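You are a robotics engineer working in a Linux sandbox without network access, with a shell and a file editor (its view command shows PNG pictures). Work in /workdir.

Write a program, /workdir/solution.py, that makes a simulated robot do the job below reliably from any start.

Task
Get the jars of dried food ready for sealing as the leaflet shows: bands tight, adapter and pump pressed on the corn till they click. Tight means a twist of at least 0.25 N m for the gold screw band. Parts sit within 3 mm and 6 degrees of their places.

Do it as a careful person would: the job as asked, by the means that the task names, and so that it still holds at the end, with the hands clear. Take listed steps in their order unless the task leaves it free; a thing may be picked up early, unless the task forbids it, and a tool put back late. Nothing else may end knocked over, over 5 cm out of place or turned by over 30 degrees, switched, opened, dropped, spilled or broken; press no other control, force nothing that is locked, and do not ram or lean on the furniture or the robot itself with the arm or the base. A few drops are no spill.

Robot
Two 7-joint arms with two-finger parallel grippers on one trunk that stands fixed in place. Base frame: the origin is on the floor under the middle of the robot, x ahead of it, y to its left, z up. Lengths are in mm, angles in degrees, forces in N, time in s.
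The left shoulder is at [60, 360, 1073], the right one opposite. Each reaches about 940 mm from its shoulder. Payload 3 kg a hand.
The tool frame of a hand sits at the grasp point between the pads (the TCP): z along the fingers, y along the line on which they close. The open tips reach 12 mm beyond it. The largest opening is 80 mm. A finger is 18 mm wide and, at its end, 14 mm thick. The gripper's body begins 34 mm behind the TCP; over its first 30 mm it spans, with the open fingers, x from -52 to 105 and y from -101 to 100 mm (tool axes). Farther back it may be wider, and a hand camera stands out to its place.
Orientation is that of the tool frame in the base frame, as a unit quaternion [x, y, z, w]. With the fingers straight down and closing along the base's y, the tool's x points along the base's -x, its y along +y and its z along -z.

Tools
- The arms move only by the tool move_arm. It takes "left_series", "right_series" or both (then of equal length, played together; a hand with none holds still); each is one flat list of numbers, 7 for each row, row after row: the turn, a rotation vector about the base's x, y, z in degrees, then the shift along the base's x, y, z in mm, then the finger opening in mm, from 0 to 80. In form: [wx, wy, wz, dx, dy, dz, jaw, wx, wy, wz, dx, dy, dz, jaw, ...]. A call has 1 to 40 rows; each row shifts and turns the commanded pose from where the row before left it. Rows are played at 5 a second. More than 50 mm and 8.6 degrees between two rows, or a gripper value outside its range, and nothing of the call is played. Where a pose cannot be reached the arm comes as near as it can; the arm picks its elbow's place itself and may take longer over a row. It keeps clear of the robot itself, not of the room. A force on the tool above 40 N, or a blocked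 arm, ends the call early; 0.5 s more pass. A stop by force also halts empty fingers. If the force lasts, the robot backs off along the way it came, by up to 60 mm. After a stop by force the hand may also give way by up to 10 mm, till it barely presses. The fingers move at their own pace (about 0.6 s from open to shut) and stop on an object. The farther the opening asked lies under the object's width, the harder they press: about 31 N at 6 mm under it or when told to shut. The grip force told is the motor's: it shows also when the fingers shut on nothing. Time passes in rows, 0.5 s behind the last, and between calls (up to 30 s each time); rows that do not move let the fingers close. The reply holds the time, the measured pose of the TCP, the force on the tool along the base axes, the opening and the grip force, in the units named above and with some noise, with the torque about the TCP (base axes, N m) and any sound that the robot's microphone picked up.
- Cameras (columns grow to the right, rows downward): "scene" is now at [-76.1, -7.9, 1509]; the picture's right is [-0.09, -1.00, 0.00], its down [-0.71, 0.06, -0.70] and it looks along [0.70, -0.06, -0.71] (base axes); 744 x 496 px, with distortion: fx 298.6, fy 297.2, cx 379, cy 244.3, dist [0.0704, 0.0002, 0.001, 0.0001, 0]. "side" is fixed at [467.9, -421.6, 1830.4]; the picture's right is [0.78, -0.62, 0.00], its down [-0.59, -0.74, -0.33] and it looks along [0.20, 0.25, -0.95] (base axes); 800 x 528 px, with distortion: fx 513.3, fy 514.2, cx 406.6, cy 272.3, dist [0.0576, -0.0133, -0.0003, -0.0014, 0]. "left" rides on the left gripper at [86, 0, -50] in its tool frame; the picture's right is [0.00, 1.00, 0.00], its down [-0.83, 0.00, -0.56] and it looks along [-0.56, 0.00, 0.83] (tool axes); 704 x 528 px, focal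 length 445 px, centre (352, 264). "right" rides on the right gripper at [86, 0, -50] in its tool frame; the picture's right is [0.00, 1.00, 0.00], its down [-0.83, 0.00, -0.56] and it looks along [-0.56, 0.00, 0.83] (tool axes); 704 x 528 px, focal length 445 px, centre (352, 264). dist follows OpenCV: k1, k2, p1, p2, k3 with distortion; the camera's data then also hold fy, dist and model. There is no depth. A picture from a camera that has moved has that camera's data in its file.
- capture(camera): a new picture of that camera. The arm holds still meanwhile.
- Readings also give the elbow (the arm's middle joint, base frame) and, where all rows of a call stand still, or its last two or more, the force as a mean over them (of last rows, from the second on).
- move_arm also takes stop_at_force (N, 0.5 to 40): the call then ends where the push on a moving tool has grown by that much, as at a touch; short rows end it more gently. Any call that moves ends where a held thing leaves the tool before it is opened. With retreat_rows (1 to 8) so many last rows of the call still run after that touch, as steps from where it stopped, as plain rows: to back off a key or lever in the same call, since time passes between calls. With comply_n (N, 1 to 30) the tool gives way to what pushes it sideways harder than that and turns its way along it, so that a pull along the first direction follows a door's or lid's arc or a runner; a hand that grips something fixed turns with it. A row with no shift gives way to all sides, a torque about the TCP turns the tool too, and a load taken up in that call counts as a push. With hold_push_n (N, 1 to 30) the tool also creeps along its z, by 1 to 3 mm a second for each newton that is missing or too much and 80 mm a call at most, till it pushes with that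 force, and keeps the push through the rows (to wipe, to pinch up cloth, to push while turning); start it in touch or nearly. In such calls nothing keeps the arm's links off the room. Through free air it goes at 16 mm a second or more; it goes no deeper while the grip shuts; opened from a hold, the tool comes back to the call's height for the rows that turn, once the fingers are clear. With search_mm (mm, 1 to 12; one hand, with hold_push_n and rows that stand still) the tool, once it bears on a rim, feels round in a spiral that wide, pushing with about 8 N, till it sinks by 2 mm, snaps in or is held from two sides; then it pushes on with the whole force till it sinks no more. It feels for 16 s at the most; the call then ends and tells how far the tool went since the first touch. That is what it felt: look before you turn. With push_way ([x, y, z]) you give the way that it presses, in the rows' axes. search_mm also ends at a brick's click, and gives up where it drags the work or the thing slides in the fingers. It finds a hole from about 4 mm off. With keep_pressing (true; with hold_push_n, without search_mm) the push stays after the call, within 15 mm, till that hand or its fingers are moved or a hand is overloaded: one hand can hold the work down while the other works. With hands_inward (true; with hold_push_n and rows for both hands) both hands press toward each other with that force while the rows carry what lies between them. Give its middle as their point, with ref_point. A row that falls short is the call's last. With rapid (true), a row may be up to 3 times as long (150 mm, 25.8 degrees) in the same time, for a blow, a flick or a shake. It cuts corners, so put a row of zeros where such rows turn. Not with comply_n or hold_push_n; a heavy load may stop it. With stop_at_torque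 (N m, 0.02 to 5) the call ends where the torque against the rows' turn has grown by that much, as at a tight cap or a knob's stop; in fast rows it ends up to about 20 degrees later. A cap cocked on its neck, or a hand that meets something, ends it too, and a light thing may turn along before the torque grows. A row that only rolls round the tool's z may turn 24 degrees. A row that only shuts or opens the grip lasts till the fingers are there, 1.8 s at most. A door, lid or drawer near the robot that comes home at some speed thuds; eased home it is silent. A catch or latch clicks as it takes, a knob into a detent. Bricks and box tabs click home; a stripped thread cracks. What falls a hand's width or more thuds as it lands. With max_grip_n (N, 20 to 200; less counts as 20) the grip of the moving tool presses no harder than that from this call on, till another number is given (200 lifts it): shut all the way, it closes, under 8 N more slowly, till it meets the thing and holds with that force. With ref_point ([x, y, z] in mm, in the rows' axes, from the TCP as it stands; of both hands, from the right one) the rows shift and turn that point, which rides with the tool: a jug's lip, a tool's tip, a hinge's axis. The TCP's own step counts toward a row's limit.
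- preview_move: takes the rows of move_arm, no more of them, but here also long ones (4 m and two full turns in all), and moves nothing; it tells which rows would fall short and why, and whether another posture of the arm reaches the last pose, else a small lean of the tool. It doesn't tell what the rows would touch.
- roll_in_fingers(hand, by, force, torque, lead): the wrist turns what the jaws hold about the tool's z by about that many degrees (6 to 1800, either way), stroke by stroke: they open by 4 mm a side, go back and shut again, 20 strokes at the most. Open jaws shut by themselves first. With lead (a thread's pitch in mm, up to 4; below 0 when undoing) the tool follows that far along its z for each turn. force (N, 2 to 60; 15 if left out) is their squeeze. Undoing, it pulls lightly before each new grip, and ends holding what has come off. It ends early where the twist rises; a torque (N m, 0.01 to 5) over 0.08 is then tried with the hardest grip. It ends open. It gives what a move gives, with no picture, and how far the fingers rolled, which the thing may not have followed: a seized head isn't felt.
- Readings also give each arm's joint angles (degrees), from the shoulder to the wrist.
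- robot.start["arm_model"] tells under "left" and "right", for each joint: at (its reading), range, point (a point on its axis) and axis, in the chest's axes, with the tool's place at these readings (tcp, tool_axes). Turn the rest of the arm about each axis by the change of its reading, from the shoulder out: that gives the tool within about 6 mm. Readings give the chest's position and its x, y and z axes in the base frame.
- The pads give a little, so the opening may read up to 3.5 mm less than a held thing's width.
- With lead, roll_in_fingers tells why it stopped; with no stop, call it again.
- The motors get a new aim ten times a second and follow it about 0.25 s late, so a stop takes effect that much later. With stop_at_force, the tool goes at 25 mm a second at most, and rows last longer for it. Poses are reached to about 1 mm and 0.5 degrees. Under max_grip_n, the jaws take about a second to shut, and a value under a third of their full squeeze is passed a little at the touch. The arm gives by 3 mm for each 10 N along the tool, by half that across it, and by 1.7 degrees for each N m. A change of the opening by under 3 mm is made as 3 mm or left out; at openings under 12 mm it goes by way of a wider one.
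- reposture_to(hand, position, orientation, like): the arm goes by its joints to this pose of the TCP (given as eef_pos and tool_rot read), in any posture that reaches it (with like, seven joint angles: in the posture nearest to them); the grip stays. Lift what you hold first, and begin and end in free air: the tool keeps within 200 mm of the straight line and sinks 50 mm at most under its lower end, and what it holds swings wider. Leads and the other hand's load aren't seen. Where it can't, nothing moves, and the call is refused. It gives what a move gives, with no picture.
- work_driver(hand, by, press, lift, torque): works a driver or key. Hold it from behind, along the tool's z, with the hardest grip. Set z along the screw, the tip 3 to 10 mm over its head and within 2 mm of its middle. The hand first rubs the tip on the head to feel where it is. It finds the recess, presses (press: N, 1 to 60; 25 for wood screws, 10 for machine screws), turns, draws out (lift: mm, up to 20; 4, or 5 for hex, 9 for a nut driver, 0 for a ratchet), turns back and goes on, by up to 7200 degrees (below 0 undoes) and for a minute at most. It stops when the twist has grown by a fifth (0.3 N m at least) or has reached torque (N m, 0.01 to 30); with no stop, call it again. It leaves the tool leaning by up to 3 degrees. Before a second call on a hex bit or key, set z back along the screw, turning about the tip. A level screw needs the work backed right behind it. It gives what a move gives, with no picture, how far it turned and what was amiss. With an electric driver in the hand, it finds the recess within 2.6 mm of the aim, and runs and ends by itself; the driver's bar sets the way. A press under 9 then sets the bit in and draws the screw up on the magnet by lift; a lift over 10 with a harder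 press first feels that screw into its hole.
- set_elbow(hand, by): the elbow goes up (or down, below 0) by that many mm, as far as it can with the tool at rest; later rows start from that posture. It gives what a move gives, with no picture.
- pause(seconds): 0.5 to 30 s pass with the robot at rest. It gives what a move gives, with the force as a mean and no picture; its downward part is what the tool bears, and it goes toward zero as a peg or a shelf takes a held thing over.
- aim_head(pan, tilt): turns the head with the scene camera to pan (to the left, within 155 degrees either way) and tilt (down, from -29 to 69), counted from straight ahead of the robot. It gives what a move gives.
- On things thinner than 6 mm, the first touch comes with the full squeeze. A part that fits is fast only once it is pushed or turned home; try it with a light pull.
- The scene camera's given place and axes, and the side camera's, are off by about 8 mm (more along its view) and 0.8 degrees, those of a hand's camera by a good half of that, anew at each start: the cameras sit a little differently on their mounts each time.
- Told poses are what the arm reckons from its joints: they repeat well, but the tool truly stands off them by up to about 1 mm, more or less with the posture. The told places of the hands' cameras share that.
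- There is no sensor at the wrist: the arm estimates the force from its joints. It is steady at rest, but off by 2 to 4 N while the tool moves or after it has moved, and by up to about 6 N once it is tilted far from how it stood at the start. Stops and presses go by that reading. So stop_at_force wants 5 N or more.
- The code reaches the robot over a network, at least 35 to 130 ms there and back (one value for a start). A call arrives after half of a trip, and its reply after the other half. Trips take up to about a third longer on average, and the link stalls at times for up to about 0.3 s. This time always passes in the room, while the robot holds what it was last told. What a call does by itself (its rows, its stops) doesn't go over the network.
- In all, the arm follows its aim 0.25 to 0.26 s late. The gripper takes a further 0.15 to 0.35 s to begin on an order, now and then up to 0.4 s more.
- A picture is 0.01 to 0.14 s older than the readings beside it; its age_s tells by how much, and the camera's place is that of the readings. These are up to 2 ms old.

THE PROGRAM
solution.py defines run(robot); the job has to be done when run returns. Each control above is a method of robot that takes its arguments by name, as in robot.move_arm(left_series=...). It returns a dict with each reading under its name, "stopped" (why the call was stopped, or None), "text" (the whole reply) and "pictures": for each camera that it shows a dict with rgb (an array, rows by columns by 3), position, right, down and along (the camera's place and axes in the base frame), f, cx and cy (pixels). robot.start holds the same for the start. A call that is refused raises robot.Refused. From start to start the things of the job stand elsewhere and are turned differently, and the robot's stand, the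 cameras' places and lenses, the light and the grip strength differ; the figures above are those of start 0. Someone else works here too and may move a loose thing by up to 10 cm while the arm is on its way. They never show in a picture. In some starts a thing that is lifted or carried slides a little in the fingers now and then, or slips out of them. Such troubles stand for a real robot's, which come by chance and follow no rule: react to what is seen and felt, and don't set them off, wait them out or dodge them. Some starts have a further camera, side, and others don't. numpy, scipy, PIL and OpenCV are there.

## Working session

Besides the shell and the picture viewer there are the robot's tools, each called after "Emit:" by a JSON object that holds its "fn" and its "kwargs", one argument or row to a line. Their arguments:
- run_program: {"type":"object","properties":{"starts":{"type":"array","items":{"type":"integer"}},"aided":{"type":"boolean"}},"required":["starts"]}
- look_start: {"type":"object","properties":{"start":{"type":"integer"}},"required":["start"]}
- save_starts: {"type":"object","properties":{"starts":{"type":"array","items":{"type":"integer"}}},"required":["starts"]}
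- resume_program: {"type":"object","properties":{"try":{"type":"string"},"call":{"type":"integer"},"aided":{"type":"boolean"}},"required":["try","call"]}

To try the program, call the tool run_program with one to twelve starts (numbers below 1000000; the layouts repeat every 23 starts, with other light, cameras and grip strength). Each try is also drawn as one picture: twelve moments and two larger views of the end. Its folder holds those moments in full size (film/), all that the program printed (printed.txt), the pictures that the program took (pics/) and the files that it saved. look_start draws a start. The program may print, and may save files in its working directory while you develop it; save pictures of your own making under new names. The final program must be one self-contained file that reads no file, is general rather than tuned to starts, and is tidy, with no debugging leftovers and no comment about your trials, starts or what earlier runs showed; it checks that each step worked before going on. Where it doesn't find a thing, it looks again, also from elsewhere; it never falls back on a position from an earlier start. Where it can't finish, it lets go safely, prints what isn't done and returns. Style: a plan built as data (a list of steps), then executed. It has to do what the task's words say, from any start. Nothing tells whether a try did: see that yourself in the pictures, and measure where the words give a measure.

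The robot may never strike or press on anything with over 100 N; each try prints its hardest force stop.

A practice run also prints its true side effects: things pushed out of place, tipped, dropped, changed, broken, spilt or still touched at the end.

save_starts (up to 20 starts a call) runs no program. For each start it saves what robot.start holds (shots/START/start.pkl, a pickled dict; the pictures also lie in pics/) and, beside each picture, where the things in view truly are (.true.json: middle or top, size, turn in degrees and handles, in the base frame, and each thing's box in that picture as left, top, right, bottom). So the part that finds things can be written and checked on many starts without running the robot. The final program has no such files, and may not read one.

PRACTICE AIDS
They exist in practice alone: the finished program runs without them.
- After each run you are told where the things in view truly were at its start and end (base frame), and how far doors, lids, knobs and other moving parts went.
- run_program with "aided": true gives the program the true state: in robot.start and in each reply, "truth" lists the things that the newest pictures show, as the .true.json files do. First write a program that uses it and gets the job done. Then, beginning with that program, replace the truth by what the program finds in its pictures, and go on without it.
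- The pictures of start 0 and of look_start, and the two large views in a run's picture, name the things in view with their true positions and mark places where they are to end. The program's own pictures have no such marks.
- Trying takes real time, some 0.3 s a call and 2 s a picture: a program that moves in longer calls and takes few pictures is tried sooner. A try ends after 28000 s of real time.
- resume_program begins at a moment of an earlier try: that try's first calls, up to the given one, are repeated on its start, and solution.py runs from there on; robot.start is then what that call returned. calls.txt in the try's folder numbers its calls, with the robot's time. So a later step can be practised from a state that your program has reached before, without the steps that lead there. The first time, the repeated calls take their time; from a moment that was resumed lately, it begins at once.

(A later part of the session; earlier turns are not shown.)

Emit:
{"fn": "run_program", "kwargs": {
  "starts": [100,101,102,103,104,105,106,107,108,109,110,111]
}}

```text
start 100: the program ran to its end; ended at 965 s after 449 calls; force stops 0; side effects: none; picture: runs/051_start100/film.png
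truly, at the start (base frame, mm): jar holder middle [693.0, -30.0, 758.0], turned -92.0 degrees; jar of dried corn middle [541.0, 185.0, 793.0], turned -90.0 degrees; oxygen absorber middle [526.0, 411.0, 752.0], turned -61.0 degrees; gold jar lid middle [521.0, -227.0, 758.0], turned -89.0 degrees; jar of dried peas middle [541.0, 285.0, 793.0], turned -90.0 degrees; oxygen absorber middle [617.0, 404.0, 752.0], turned -12.0 degrees; gold jar lid middle [522.0, -327.0, 758.0], turned -89.0 degrees; jar of dried carrots middle [645.0, 185.0, 793.0], turned -90.0 degrees; oxygen absorber middle [676.0, 370.0, 752.0], turned 167.0 degrees; gold jar lid middle [625.0, -226.0, 758.0], turned -89.0 degrees; jar of dried beets middle [645.0, 285.0, 793.0], turned -90.0 degrees; oxygen absorber middle [771.0, 380.0, 752.0], turned -63.0 degrees; gold jar lid middle [626.0, -326.0, 758.0], turned -89.0 degrees; gold screw band middle [523.0, -427.0, 753.0], turned -89.0 degrees; gold screw band middle [627.0, -426.0, 753.0], turned -89.0 degrees; gold screw band middle [715.0, -387.0, 753.0], turned -83.0 degrees
truly, at the end (base frame, mm): jar holder middle [693.0, -29.0, 758.0], turned -92.0 degrees; jar of dried corn middle [637.0, -86.0, 808.0], turned -160.0 degrees; oxygen absorber middle [751.0, -89.0, 835.0], turned 129.0 degrees; gold jar lid middle [750.0, -89.0, 857.0], turned -123.0 degrees; jar of dried peas middle [641.0, 30.0, 808.0], turned -133.0 degrees; oxygen absorber middle [638.0, -88.0, 835.0], turned 29.0 degrees; gold jar lid middle [637.0, -86.0, 857.0], turned -69.0 degrees; jar of dried carrots middle [756.0, 26.0, 808.0], turned 163.0 degrees; oxygen absorber middle [641.0, 31.0, 835.0], turned 139.0 degrees; gold jar lid middle [756.0, 26.0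, 857.0], turned -86.0 degrees; jar of dried beets middle [750.0, -89.0, 808.0], turned 79.0 degrees; oxygen absorber middle [756.0, 27.0, 835.0], turned -129.0 degrees; gold jar lid middle [641.0, 30.0, 857.0], turned -90.0 degrees; gold screw band middle [750.0, -89.0, 852.0], turned -25.0 degrees; gold screw band middle [756.0, 26.0, 852.0], turned 58.0 degrees; gold screw band middle [641.0, 30.0, 852.0], turned -2.0 degrees
lay an absorber on the peas: the jaws shut to 0 mm instead of 34 mm
The jars are ready for sealing.

start 101: the program ran to its end; ended at 852 s after 406 calls; force stops 0; side effects: none; picture: runs/051_start101/film.png
truly, at the start (base frame, mm): jar holder middle [729.0, 35.0, 758.0], turned -100.0 degrees; jar of dried corn middle [604.0, 238.0, 793.0], turned -88.0 degrees; oxygen absorber middle [596.0, 462.0, 752.0], turned 77.0 degrees; gold jar lid middle [574.0, -177.0, 758.0], turned -88.0 degrees; jar of dried peas middle [614.0, 339.0, 793.0], turned -98.0 degrees; oxygen absorber middle [665.0, 429.0, 752.0], turned 136.0 degrees; gold jar lid middle [578.0, -277.0, 758.0], turned -88.0 degrees; jar of dried carrots middle [708.0, 241.0, 793.0], turned -88.0 degrees; oxygen absorber middle [737.0, 475.0, 752.0], turned 97.0 degrees; gold jar lid middle [678.0, -173.0, 758.0], turned -88.0 degrees; jar of dried beets middle [705.0, 341.0, 793.0], turned -88.0 degrees; oxygen absorber middle [829.0, 431.0, 752.0], turned 154.0 degrees; gold jar lid middle [682.0, -273.0, 758.0], turned -88.0 degrees; gold screw band middle [581.0, -377.0, 753.0], turned -88.0 degrees; gold screw band middle [685.0, -373.0, 753.0], turned -88.0 degrees; gold screw band middle [783.0, -309.0, 753.0], turned -46.0 degrees
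truly, at the end (base frame, mm): jar holder middle [646.0, 27.0, 758.0], turned -99.0 degrees; jar of dried corn middle [582.0, -20.0, 808.0], turned -129.0 degrees; oxygen absorber middle [582.0, -21.0, 835.0], turned 108.0 degrees; gold jar lid middle [696.0, -39.0, 857.0], turned 155.0 degrees; jar of dried peas middle [602.0, 94.0, 808.0], turned -152.0 degrees; oxygen absorber middle [603.0, 93.0, 835.0], turned 92.0 degrees; gold jar lid middle [582.0, -20.0, 857.0], turned -88.0 degrees; jar of dried carrots middle [715.0, 74.0, 808.0], turned -106.0 degrees; oxygen absorber middle [695.0, -38.0, 835.0], turned 99.0 degrees; gold jar lid middle [715.0, 74.0, 857.0], turned -27.0 degrees; jar of dried beets middle [696.0, -39.0, 808.0], turned -126.0 degrees; oxygen absorber middle [715.0, 73.0, 835.0], turned 96.0 degrees; gold jar lid middle [603.0, 93.0, 857.0], turned -30.0 degrees; gold screw band middle [696.0, -39.0, 852.0], turned -121.0 degrees; gold screw band middle [715.0, 74.0, 852.0], turned 40.0 degrees; gold screw band middle [602.0, 94.0, 852.0], turned 105.0 degrees
The jars are ready for sealing.

start 102: the program ran to its end; ended at 787 s after 397 calls; force stops 0; side effects: none; picture: runs/051_start102/film.png
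truly, at the start (base frame, mm): jar holder middle [765.0, -158.0, 758.0], turned -89.0 degrees; jar of dried corn middle [643.0, 39.0, 793.0], turned -88.0 degrees; oxygen absorber middle [594.0, 263.0, 752.0], turned -60.0 degrees; gold jar lid middle [634.0, -361.0, 758.0], turned -93.0 degrees; jar of dried peas middle [639.0, 139.0, 793.0], turned -88.0 degrees; oxygen absorber middle [694.0, 247.0, 752.0], turned -88.0 degrees; gold jar lid middle [629.0, -461.0, 758.0], turned -93.0 degrees; jar of dried carrots middle [747.0, 44.0, 793.0], turned -88.0 degrees; oxygen absorber middle [781.0, 276.0, 752.0], turned -103.0 degrees; gold jar lid middle [738.0, -366.0, 758.0], turned -93.0 degrees; jar of dried beets middle [743.0, 144.0, 793.0], turned -88.0 degrees; oxygen absorber middle [869.0, 187.0, 752.0], turned -59.0 degrees; gold jar lid middle [733.0, -466.0, 758.0], turned -93.0 degrees; gold screw band middle [624.0, -560.0, 753.0], turned -93.0 degrees; gold screw band middle [728.0, -566.0, 753.0], turned -93.0 degrees; gold screw band middle [832.0, -571.0, 753.0], turned -93.0 degrees
truly, at the end (base frame, mm): jar holder middle [646.0, -142.0, 758.0], turned -89.0 degrees; jar of dried corn middle [591.0, -201.0, 808.0], turned -78.0 degrees; oxygen absorber middle [706.0, -200.0, 835.0], turned 162.0 degrees; gold jar lid middle [707.0, -200.0, 857.0], turned -108.0 degrees; jar of dried peas middle [590.0, -86.0, 808.0], turned -155.0 degrees; oxygen absorber middle [590.0, -87.0, 835.0], turned -85.0 degrees; gold jar lid middle [591.0, -201.0, 857.0], turned -73.0 degrees; jar of dried carrots middle [706.0, -85.0, 808.0], turned 169.0 degrees; oxygen absorber middle [591.0, -200.0, 835.0], turned -142.0 degrees; gold jar lid middle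 [705.0, -85.0, 857.0], turned -178.0 degrees; jar of dried beets middle [707.0, -200.0, 808.0], turned 106.0 degrees; oxygen absorber middle [705.0, -85.0, 835.0], turned 177.0 degrees; gold jar lid middle [590.0, -86.0, 857.0], turned -110.0 degrees; gold screw band middle [706.0, -85.0, 852.0], turned -32.0 degrees; gold screw band middle [590.0, -86.0, 852.0], turned -45.0 degrees; gold screw band middle [707.0, -200.0, 852.0], turned -34.0 degrees
The jars are ready for sealing.

start 103: the program ran to its end; ended at 771 s after 391 calls; force stops 0; side effects: none; picture: runs/051_start103/film.png
truly, at the start (base frame, mm): jar holder middle [685.0, -70.0, 758.0], turned -84.0 degrees; jar of dried corn middle [591.0, 135.0, 793.0], turned -90.0 degrees; oxygen absorber middle [559.0, 356.0, 752.0], turned 108.0 degrees; gold jar lid middle [602.0, -279.0, 758.0], turned -89.0 degrees; jar of dried peas middle [591.0, 235.0, 793.0], turned -90.0 degrees; oxygen absorber middle [620.0, 361.0, 752.0], turned 87.0 degrees; gold jar lid middle [604.0, -379.0, 758.0], turned -89.0 degrees; jar of dried carrots middle [695.0, 135.0, 793.0], turned -90.0 degrees; oxygen absorber middle [762.0, 343.0, 752.0], turned -163.0 degrees; gold jar lid middle [706.0, -276.0, 758.0], turned -89.0 degrees; jar of dried beets middle [695.0, 235.0, 793.0], turned -90.0 degrees; oxygen absorber middle [812.0, 273.0, 752.0], turned -8.0 degrees; gold jar lid middle [708.0, -376.0, 758.0], turned -89.0 degrees; gold screw band middle [607.0, -479.0, 753.0], turned -89.0 degrees; gold screw band middle [711.0, -476.0, 753.0], turned -89.0 degrees; gold screw band middle [815.0, -474.0, 753.0], turned -89.0 degrees
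truly, at the end (base frame, mm): jar holder middle [685.0, -70.0, 758.0], turned -84.0 degrees; jar of dried corn middle [637.0, -132.0, 808.0], turned -140.0 degrees; oxygen absorber middle [751.0, -120.0, 835.0], turned -76.0 degrees; gold jar lid middle [751.0, -120.0, 857.0], turned 167.0 degrees; jar of dried peas middle [625.0, -18.0, 808.0], turned -145.0 degrees; oxygen absorber middle [739.0, -5.0, 835.0], turned 101.0 degrees; gold jar lid middle [739.0, -7.0, 857.0], turned -104.0 degrees; jar of dried carrots middle [740.0, -7.0, 808.0], turned 158.0 degrees; oxygen absorber middle [637.0, -131.0, 835.0], turned -162.0 degrees; gold jar lid middle [637.0, -132.0, 857.0], turned -107.0 degrees; jar of dried beets middle [751.0, -120.0, 808.0], turned 97.0 degrees; oxygen absorber middle [624.0, -18.0, 835.0], turned -103.0 degrees; gold jar lid middle [625.0, -18.0, 857.0], turned -116.0 degrees; gold screw band middle [751.0, -120.0, 852.0], turned 74.0 degrees; gold screw band middle [625.0, -18.0, 852.0], turned -41.0 degrees; gold screw band middle [740.0, -7.0, 852.0], turned 59.0 degrees
The jars are ready for sealing.

start 104: the program ran to its end; ended at 1020 s after 474 calls; force stops 0; side effects: none; picture: runs/051_start104/film.png
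truly, at the start (base frame, mm): jar holder middle [757.0, -74.0, 758.0], turned -177.0 degrees; jar of dried corn middle [592.0, 140.0, 793.0], turned -91.0 degrees; oxygen absorber middle [568.0, 320.0, 752.0], turned -123.0 degrees; gold jar lid middle [593.0, -268.0, 758.0], turned -91.0 degrees; jar of dried peas middle [594.0, 240.0, 793.0], turned -91.0 degrees; oxygen absorber middle [654.0, 344.0, 752.0], turned -91.0 degrees; gold jar lid middle [590.0, -368.0, 758.0], turned -91.0 degrees; jar of dried carrots middle [696.0, 138.0, 793.0], turned -91.0 degrees; oxygen absorber middle [716.0, 359.0, 752.0], turned -13.0 degrees; gold jar lid middle [697.0, -271.0, 758.0], turned -91.0 degrees; jar of dried beets middle [698.0, 238.0, 793.0], turned -91.0 degrees; oxygen absorber middle [784.0, 254.0, 752.0], turned -96.0 degrees; gold jar lid middle [694.0, -371.0, 758.0], turned -91.0 degrees; gold screw band middle [588.0, -468.0, 753.0], turned -91.0 degrees; gold screw band middle [692.0, -471.0, 753.0], turned -91.0 degrees; gold screw band middle [808.0, -396.0, 753.0], turned -20.0 degrees
truly, at the end (base frame, mm): jar holder middle [695.0, -53.0, 758.0], turned -177.0 degrees; jar of dried corn middle [634.0, -1.0, 808.0], turned -111.0 degrees; oxygen absorber middle [634.0, -2.0, 835.0], turned -165.0 degrees; gold jar lid middle [640.0, -116.0, 857.0], turned -110.0 degrees; jar of dried peas middle [750.0, 4.0, 808.0], turned 165.0 degrees; oxygen absorber middle [756.0, -112.0, 835.0], turned -106.0 degrees; gold jar lid middle [634.0, -1.0, 857.0], turned -71.0 degrees; jar of dried carrots middle [755.0, -110.0, 808.0], turned -157.0 degrees; oxygen absorber middle [640.0, -117.0, 835.0], turned -71.0 degrees; gold jar lid middle [755.0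, -109.0, 857.0], turned -96.0 degrees; jar of dried beets middle [640.0, -116.0, 808.0], turned -89.0 degrees; oxygen absorber middle [750.0, 4.0, 835.0], turned -110.0 degrees; gold jar lid middle [750.0, 4.0, 857.0], turned -31.0 degrees; gold screw band middle [640.0, -116.0, 852.0], turned -24.0 degrees; gold screw band middle [750.0, 4.0, 852.0], turned 49.0 degrees; gold screw band middle [755.0, -110.0, 852.0], turned -153.0 degrees
bring the holder within reach: the jaws shut to 0 mm instead of 42 mm
screw a band on the carrots: the band is not to be seen on the jar
The jars are ready for sealing.

start 105: the program ran to its end; ended at 772 s after 387 calls; force stops 0; side effects: none; picture: runs/051_start105/film.png
truly, at the start (base frame, mm): jar holder middle [817.0, -123.0, 758.0], turned -90.0 degrees; jar of dried corn middle [641.0, 85.0, 793.0], turned -90.0 degrees; oxygen absorber middle [605.0, 307.0, 752.0], turned -130.0 degrees; gold jar lid middle [636.0, -309.0, 758.0], turned -92.0 degrees; jar of dried peas middle [641.0, 185.0, 793.0], turned -90.0 degrees; oxygen absorber middle [703.0, 263.0, 752.0], turned -11.0 degrees; gold jar lid middle [632.0, -408.0, 758.0], turned -92.0 degrees; jar of dried carrots middle [745.0, 85.0, 793.0], turned -90.0 degrees; oxygen absorber middle [771.0, 263.0, 752.0], turned 20.0 degrees; gold jar lid middle [740.0, -312.0, 758.0], turned -92.0 degrees; jar of dried beets middle [745.0, 185.0, 793.0], turned -90.0 degrees; oxygen absorber middle [858.0, 220.0, 752.0], turned -162.0 degrees; gold jar lid middle [736.0, -412.0, 758.0], turned -92.0 degrees; gold screw band middle [628.0, -508.0, 753.0], turned -92.0 degrees; gold screw band middle [728.0, -502.0, 753.0], turned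 74.0 degrees; gold screw band middle [836.0, -516.0, 753.0], turned -92.0 degrees
truly, at the end (base frame, mm): jar holder middle [683.0, -100.0, 758.0], turned -90.0 degrees; jar of dried corn middle [628.0, -158.0, 808.0], turned -78.0 degrees; oxygen absorber middle [743.0, -157.0, 835.0], turned 50.0 degrees; gold jar lid middle [743.0, -156.0, 857.0], turned -111.0 degrees; jar of dried peas middle [628.0, -43.0, 808.0], turned -143.0 degrees; oxygen absorber middle [628.0, -158.0, 835.0], turned -74.0 degrees; gold jar lid middle [628.0, -159.0, 857.0], turned -75.0 degrees; jar of dried carrots middle [744.0, -43.0, 808.0], turned 166.0 degrees; gold jar lid middle [744.0, -43.0, 857.0], turned -135.0 degrees; jar of dried beets middle [743.0, -157.0, 808.0], turned 87.0 degrees; oxygen absorber middle [744.0, -43.0, 835.0], turned 164.0 degrees; gold jar lid middle [628.0, -43.0, 857.0], turned -107.0 degrees; gold screw band middle [744.0, -43.0, 852.0], turned -31.0 degrees; gold screw band middle [628.0, -43.0, 852.0], turned 137.0 degrees; gold screw band middle [743.0, -157.0, 852.0], turned -31.0 degrees; teal jar adapter middle [628.0, -158.0, 866.0], turned 104.0 degrees
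The jars are ready for sealing.

start 106: the program ran to its end; ended at 730 s after 365 calls; force stops 0; side effects: none; picture: runs/051_start106/film.png
truly, at the start (base frame, mm): jar holder middle [740.0, -66.0, 758.0], turned -176.0 degrees; jar of dried corn middle [604.0, 143.0, 793.0], turned -91.0 degrees; oxygen absorber middle [587.0, 333.0, 752.0], turned -173.0 degrees; gold jar lid middle [595.0, -266.0, 758.0], turned -89.0 degrees; jar of dried peas middle [605.0, 243.0, 793.0], turned -91.0 degrees; oxygen absorber middle [665.0, 366.0, 752.0], turned -67.0 degrees; gold jar lid middle [596.0, -366.0, 758.0], turned -89.0 degrees; jar of dried carrots middle [708.0, 142.0, 793.0], turned -91.0 degrees; oxygen absorber middle [736.0, 346.0, 752.0], turned -91.0 degrees; gold jar lid middle [699.0, -265.0, 758.0], turned -89.0 degrees; jar of dried beets middle [709.0, 242.0, 793.0], turned -91.0 degrees; oxygen absorber middle [815.0, 285.0, 752.0], turned -127.0 degrees; gold jar lid middle [700.0, -365.0, 758.0], turned -89.0 degrees; gold screw band middle [598.0, -466.0, 753.0], turned -89.0 degrees; gold screw band middle [702.0, -465.0, 753.0], turned -89.0 degrees; gold screw band middle [826.0, -410.0, 753.0], turned 58.0 degrees
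truly, at the end (base frame, mm): jar holder middle [705.0, -62.0, 758.0], turned -177.0 degrees; jar of dried corn middle [644.0, -11.0, 808.0], turned -111.0 degrees; oxygen absorber middle [644.0, -13.0, 835.0], turned 148.0 degrees; gold jar lid middle [650.0, -125.0, 857.0], turned -111.0 degrees; jar of dried peas middle [760.0, -6.0, 808.0], turned 160.0 degrees; oxygen absorber middle [765.0, -120.0, 835.0], turned 165.0 degrees; gold jar lid middle [644.0, -11.0, 857.0], turned -67.0 degrees; jar of dried carrots middle [765.0, -120.0, 808.0], turned 133.0 degrees; oxygen absorber middle [759.0, -6.0, 835.0], turned -81.0 degrees; gold jar lid middle [765.0, -120.0, 857.0], turned -107.0 degrees; jar of dried beets middle [650.0, -125.0, 808.0], turned 169.0 degrees; oxygen absorber middle [651.0, -124.0, 835.0], turned 172.0 degrees; gold jar lid middle [760.0, -6.0, 857.0], turned -16.0 degrees; gold screw band middle [650.0, -125.0, 852.0], turned -36.0 degrees; gold screw band middle [765.0, -120.0, 852.0], turned -22.0 degrees; gold screw band middle [760.0, -6.0, 852.0], turned -98.0 degrees
The jars are ready for sealing.

start 107: the program ran to its end; ended at 964 s after 444 calls; force stops 0; side effects: none; picture: runs/051_start107/film.png
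truly, at the start (base frame, mm): jar holder middle [740.0, -67.0, 758.0], turned -94.0 degrees; jar of dried corn middle [591.0, 135.0, 793.0], turned -90.0 degrees; oxygen absorber middle [580.0, 340.0, 752.0], turned -90.0 degrees; gold jar lid middle [598.0, -262.0, 758.0], turned -92.0 degrees; jar of dried peas middle [569.0, 263.0, 793.0], turned -105.0 degrees; oxygen absorber middle [656.0, 366.0, 752.0], turned -149.0 degrees; gold jar lid middle [595.0, -362.0, 758.0], turned -92.0 degrees; jar of dried carrots middle [695.0, 135.0, 793.0], turned -90.0 degrees; oxygen absorber middle [756.0, 356.0, 752.0], turned -39.0 degrees; gold jar lid middle [702.0, -266.0, 758.0], turned -92.0 degrees; jar of dried beets middle [694.0, 274.0, 793.0], turned 170.0 degrees; oxygen absorber middle [821.0, 334.0, 752.0], turned -172.0 degrees; gold jar lid middle [699.0, -366.0, 758.0], turned -92.0 degrees; gold screw band middle [591.0, -462.0, 753.0], turned -92.0 degrees; gold screw band middle [695.0, -466.0, 753.0], turned -92.0 degrees; gold screw band middle [817.0, -395.0, 753.0], turned 66.0 degrees
truly, at the end (base frame, mm): jar holder middle [700.0, -65.0, 758.0], turned -94.0 degrees; jar of dried corn middle [642.0, -118.0, 808.0], turned -140.0 degrees; oxygen absorber middle [765.0, -13.0, 835.0], turned -31.0 degrees; gold jar lid middle [755.0, -126.0, 857.0], turned -122.0 degrees; jar of dried peas middle [651.0, -3.0, 808.0], turned -168.0 degrees; oxygen absorber middle [756.0, -126.0, 835.0], turned 69.0 degrees; gold jar lid middle [642.0, -118.0, 857.0], turned -82.0 degrees; jar of dried carrots middle [765.0, -13.0, 808.0], turned 158.0 degrees; oxygen absorber middle [652.0, -3.0, 835.0], turned -22.0 degrees; gold jar lid middle [765.0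, -13.0, 857.0], turned -105.0 degrees; jar of dried beets middle [756.0, -126.0, 808.0], turned -9.0 degrees; oxygen absorber middle [641.0, -119.0, 835.0], turned 138.0 degrees; gold jar lid middle [652.0, -3.0, 857.0], turned -126.0 degrees; gold screw band middle [765.0, -13.0, 852.0], turned 51.0 degrees; gold screw band middle [651.0, -3.0, 852.0], turned -51.0 degrees; gold screw band middle [756.0, -126.0, 852.0], turned -157.0 degrees
screw a band on the carrots: the band is not to be seen on the jar
The jars are ready for sealing.

start 108: the program ran to its end; ended at 896 s after 422 calls; force stops 0; side effects: none; picture: runs/051_start108/film.png
truly, at the start (base frame, mm): jar holder middle [775.0, -177.0, 758.0], turned -95.0 degrees; jar of dried corn middle [654.0, 38.0, 793.0], turned -86.0 degrees; oxygen absorber middle [622.0, 210.0, 752.0], turned -28.0 degrees; gold jar lid middle [641.0, -375.0, 758.0], turned -90.0 degrees; jar of dried peas middle [647.0, 138.0, 793.0], turned -86.0 degrees; oxygen absorber middle [664.0, 271.0, 752.0], turned -173.0 degrees; gold jar lid middle [641.0, -475.0, 758.0], turned -90.0 degrees; jar of dried carrots middle [757.0, 45.0, 793.0], turned -86.0 degrees; oxygen absorber middle [768.0, 251.0, 752.0], turned -86.0 degrees; gold jar lid middle [745.0, -375.0, 758.0], turned -90.0 degrees; jar of dried beets middle [754.0, 174.0, 793.0], turned 180.0 degrees; oxygen absorber middle [864.0, 259.0, 752.0], turned 154.0 degrees; gold jar lid middle [745.0, -475.0, 758.0], turned -90.0 degrees; gold screw band middle [641.0, -575.0, 753.0], turned -90.0 degrees; gold screw band middle [745.0, -575.0, 753.0], turned -90.0 degrees; gold screw band middle [835.0, -523.0, 753.0], turned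 -170.0 degrees
truly, at the end (base frame, mm): jar holder middle [643.0, -149.0, 758.0], turned -95.0 degrees; jar of dried corn middle [583.0, -202.0, 808.0], turned -74.0 degrees; oxygen absorber middle [584.0, -202.0, 835.0], turned -79.0 degrees; gold jar lid middle [697.0, -212.0, 857.0], turned -141.0 degrees; jar of dried peas middle [595.0, -86.0, 808.0], turned -66.0 degrees; oxygen absorber middle [698.0, -213.0, 835.0], turned 27.0 degrees; gold jar lid middle [584.0, -202.0, 857.0], turned -82.0 degrees; jar of dried carrots middle [709.0, -98.0, 808.0], turned 169.0 degrees; oxygen absorber middle [596.0, -86.0, 835.0], turned -83.0 degrees; gold jar lid middle [709.0, -99.0, 857.0], turned 174.0 degrees; jar of dried beets middle [697.0, -212.0, 808.0], turned -1.0 degrees; oxygen absorber middle [709.0, -99.0, 835.0], turned 114.0 degrees; gold jar lid middle [595.0, -86.0, 857.0], turned -100.0 degrees; gold screw band middle [697.0, -212.0, 852.0], turned -60.0 degrees; gold screw band middle [595.0, -86.0, 852.0], turned -46.0 degrees; gold screw band middle [709.0, -98.0, 852.0], turned -101.0 degrees
press the pump into the adapter: the pump slipped out of the fingers
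The jars are ready for sealing.

start 109: the program ran to its end; ended at 1032 s after 460 calls; force stops 0; side effects: none; picture: runs/051_start109/film.png
truly, at the start (base frame, mm): jar holder middle [620.0, -68.0, 758.0], turned -176.0 degrees; jar of dried corn middle [591.0, 135.0, 793.0], turned -90.0 degrees; oxygen absorber middle [576.0, 312.0, 752.0], turned 160.0 degrees; gold jar lid middle [602.0, -277.0, 758.0], turned -87.0 degrees; jar of dried peas middle [605.0, 229.0, 793.0], turned -6.0 degrees; oxygen absorber middle [634.0, 317.0, 752.0], turned 99.0 degrees; gold jar lid middle [608.0, -377.0, 758.0], turned -87.0 degrees; jar of dried carrots middle [695.0, 135.0, 793.0], turned -90.0 degrees; oxygen absorber middle [776.0, 281.0, 752.0], turned -176.0 degrees; gold jar lid middle [706.0, -271.0, 758.0], turned -87.0 degrees; jar of dried beets middle [695.0, 235.0, 793.0], turned -90.0 degrees; oxygen absorber middle [837.0, 338.0, 752.0], turned -155.0 degrees; gold jar lid middle [711.0, -371.0, 758.0], turned -87.0 degrees; gold screw band middle [613.0, -476.0, 753.0], turned -87.0 degrees; gold screw band middle [717.0, -470.0, 753.0], turned -87.0 degrees; gold screw band middle [826.0, -384.0, 753.0], turned -132.0 degrees
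truly, at the end (base frame, mm): jar holder middle [620.0, -68.0, 758.0], turned -176.0 degrees; jar of dried corn middle [559.0, -18.0, 808.0], turned -110.0 degrees; oxygen absorber middle [559.0, -19.0, 835.0], turned 119.0 degrees; gold jar lid middle [567.0, -132.0, 857.0], turned -95.0 degrees; jar of dried peas middle [674.0, -11.0, 808.0], turned 42.0 degrees; oxygen absorber middle [680.0, -125.0, 835.0], turned 106.0 degrees; gold jar lid middle [559.0, -18.0, 857.0], turned -77.0 degrees; jar of dried carrots middle [681.0, -125.0, 808.0], turned 97.0 degrees; oxygen absorber middle [673.0, -10.0, 835.0], turned -148.0 degrees; gold jar lid middle [681.0, -125.0, 857.0], turned 179.0 degrees; jar of dried beets middle [567.0, -132.0, 808.0], turned -167.0 degrees; oxygen absorber middle [567.0, -131.0, 835.0], turned 69.0 degrees; gold jar lid middle [673.0, -11.0, 857.0], turned -109.0 degrees; gold screw band middle [567.0, -132.0, 852.0], turned 92.0 degrees; gold screw band middle [674.0, -11.0, 852.0], turned -43.0 degrees; gold screw band middle [681.0, -125.0, 852.0], turned 10.0 degrees
The jars are ready for sealing.

start 110: the program ran to its end; ended at 1642 s after 697 calls; force stops 0; side effects: none; picture: runs/051_start110/film.png
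truly, at the start (base frame, mm): jar holder middle [767.0, -92.0, 758.0], turned -90.0 degrees; jar of dried corn middle [664.0, 116.0, 793.0], turned -78.0 degrees; oxygen absorber middle [618.0, 330.0, 752.0], turned 168.0 degrees; gold jar lid middle [641.0, -275.0, 758.0], turned -90.0 degrees; jar of dried peas middle [631.0, 209.0, 793.0], turned -166.0 degrees; oxygen absorber middle [679.0, 329.0, 752.0], turned -78.0 degrees; gold jar lid middle [641.0, -375.0, 758.0], turned -90.0 degrees; jar of dried carrots middle [766.0, 137.0, 793.0], turned -78.0 degrees; oxygen absorber middle [752.0, 367.0, 752.0], turned -23.0 degrees; gold jar lid middle [745.0, -275.0, 758.0], turned -90.0 degrees; jar of dried beets middle [745.0, 235.0, 793.0], turned -78.0 degrees; oxygen absorber middle [832.0, 301.0, 752.0], turned -67.0 degrees; gold jar lid middle [745.0, -375.0, 758.0], turned -90.0 degrees; gold screw band middle [641.0, -475.0, 753.0], turned -90.0 degrees; gold screw band middle [745.0, -475.0, 753.0], turned -90.0 degrees; gold screw band middle [840.0, -426.0, 753.0], turned 173.0 degrees
truly, at the end (base frame, mm): jar holder middle [694.0, -84.0, 758.0], turned -91.0 degrees; jar of dried corn middle [639.0, -140.0, 808.0], turned -58.0 degrees; oxygen absorber middle [756.0, -26.0, 835.0], turned -153.0 degrees; gold jar lid middle [756.0, -27.0, 857.0], turned -91.0 degrees; jar of dried peas middle [640.0, -25.0, 808.0], turned 154.0 degrees; oxygen absorber middle [640.0, -140.0, 835.0], turned -78.0 degrees; gold jar lid middle [597.0, -222.0, 754.0], turned -26.0 degrees; jar of dried carrots middle [756.0, -26.0, 808.0], turned -166.0 degrees; oxygen absorber middle [754.0, -141.0, 835.0], turned -177.0 degrees; gold jar lid middle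 [639.0, -140.0, 857.0], turned -158.0 degrees; jar of dried beets middle [755.0, -141.0, 808.0], turned 122.0 degrees; oxygen absorber middle [640.0, -24.0, 835.0], turned -87.0 degrees; gold jar lid middle [640.0, -25.0, 857.0], turned -80.0 degrees; gold screw band middle [641.0, -475.0, 753.0], turned -90.0 degrees; gold screw band middle [745.0, -475.0, 753.0], turned -90.0 degrees; gold screw band middle [840.0, -426.0, 753.0], turned 173.0 degrees
lay a lid on the corn: the lid slipped out of the fingers
Not to be seen: lid
lay a lid on the beets: no lid is to be seen
Not to be seen: lid
lay a lid on the beets: no lid is to be seen
Not to be seen: lid
lay a lid on the beets: no lid is to be seen
Not to be seen: lid
lay a lid on the beets: no lid is to be seen
Not to be seen: lid
lay a lid on the beets: no lid is to be seen
Not to be seen: lid
lay a lid on the beets: no lid is to be seen
Not to be seen: lid
lay a lid on the beets: no lid is to be seen
Not to be seen: lid
lay a lid on the beets: no lid is to be seen
Not done: lay a lid on the beets; screw a band on the peas; screw a band on the carrots; screw a band on the beets; press the adapter on the corn; press the pump into the adapter

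start 111: the program ran to its end; ended at 889 s after 415 calls; force stops 0; side effects: none; picture: runs/051_start111/film.png
truly, at the start (base frame, mm): jar holder middle [730.0, -70.0, 758.0], turned -80.0 degrees; jar of dried corn middle [641.0, 135.0, 793.0], turned -90.0 degrees; oxygen absorber middle [612.0, 317.0, 752.0], turned -34.0 degrees; gold jar lid middle [641.0, -275.0, 758.0], turned -90.0 degrees; jar of dried peas middle [641.0, 235.0, 793.0], turned -90.0 degrees; oxygen absorber middle [700.0, 340.0, 752.0], turned -90.0 degrees; gold jar lid middle [641.0, -375.0, 758.0], turned -90.0 degrees; jar of dried carrots middle [756.0, 131.0, 793.0], turned -112.0 degrees; oxygen absorber middle [822.0, 316.0, 752.0], turned -121.0 degrees; gold jar lid middle [745.0, -275.0, 758.0], turned -90.0 degrees; jar of dried beets middle [745.0, 235.0, 793.0], turned -90.0 degrees; oxygen absorber middle [889.0, 319.0, 752.0], turned 79.0 degrees; gold jar lid middle [745.0, -375.0, 758.0], turned -90.0 degrees; gold screw band middle [641.0, -475.0, 753.0], turned -90.0 degrees; gold screw band middle [745.0, -475.0, 753.0], turned -90.0 degrees; gold screw band middle [848.0, -460.0, 753.0], turned 5.0 degrees
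truly, at the end (base frame, mm): jar holder middle [702.0, -69.0, 758.0], turned -80.0 degrees; jar of dried corn middle [657.0, -136.0, 808.0], turned 100.0 degrees; oxygen absorber middle [752.0, -3.0, 835.0], turned -84.0 degrees; gold jar lid middle [770.0, -115.0, 857.0], turned -111.0 degrees; jar of dried peas middle [639.0, -21.0, 808.0], turned -145.0 degrees; oxygen absorber middle [638.0, -21.0, 835.0], turned -64.0 degrees; gold jar lid middle [658.0, -136.0, 857.0], turned -58.0 degrees; jar of dried carrots middle [752.0, -3.0, 808.0], turned 143.0 degrees; oxygen absorber middle [659.0, -137.0, 835.0], turned 158.0 degrees; gold jar lid middle [752.0, -3.0, 857.0], turned -85.0 degrees; jar of dried beets middle [770.0, -115.0, 808.0], turned 86.0 degrees; oxygen absorber middle [770.0, -115.0, 835.0], turned 114.0 degrees; gold jar lid middle [639.0, -21.0, 857.0], turned -103.0 degrees; gold screw band middle [752.0, -3.0, 852.0], turned 71.0 degrees; gold screw band middle [639.0, -21.0, 852.0], turned -31.0 degrees; gold screw band middle [770.0, -115.0, 852.0], turned 75.0 degrees
lay an absorber on the beets: the jaws shut to 0 mm instead of 34 mm
The jars are ready for sealing.
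```

```bash
cd /workdir; md5sum solution.py; wc -l solution.py; ls runs | tail -15; ls runs/051_start110 runs/051_start110/film; cat runs/051_start110/printed.txt; ls runs/051_start110/pics | wc -l
```

```text
a0abea5c2ea7bad759498ae309975758  solution.py
1797 solution.py
050_start39
050_start42
050_start45
051_start100
051_start101
051_start102
051_start103
051_start104
051_start105
051_start106
051_start107
051_start108
051_start109
051_start110
051_start111
runs/051_start110:
calls.txt
film
film.png
pics
printed.txt
solution.py

runs/051_start110/film:
00_0s.png
01_43s.png
02_124s.png
03_181s.png
04_255s.png
05_364s.png
06_576s.png
07_804s.png
08_995s.png
09_1177s.png
10_1454s.png
11_1642s.png
lay a lid on the corn: the lid slipped out of the fingers
Not to be seen: lid
lay a lid on the beets: no lid is to be seen
Not to be seen: lid
lay a lid on the beets: no lid is to be seen
Not to be seen: lid
lay a lid on the beets: no lid is to be seen
Not to be seen: lid
lay a lid on the beets: no lid is to be seen
Not to be seen: lid
lay a lid on the beets: no lid is to be seen
Not to be seen: lid
lay a lid on the beets: no lid is to be seen
Not to be seen: lid
lay a lid on the beets: no lid is to be seen
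Not to be seen: lid
lay a lid on the beets: no lid is to be seen
Not done: lay a lid on the beets; screw a band on the peas; screw a band on the carrots; screw a band on the beets; press the adapter on the corn; press the pump into the adapter
550
```

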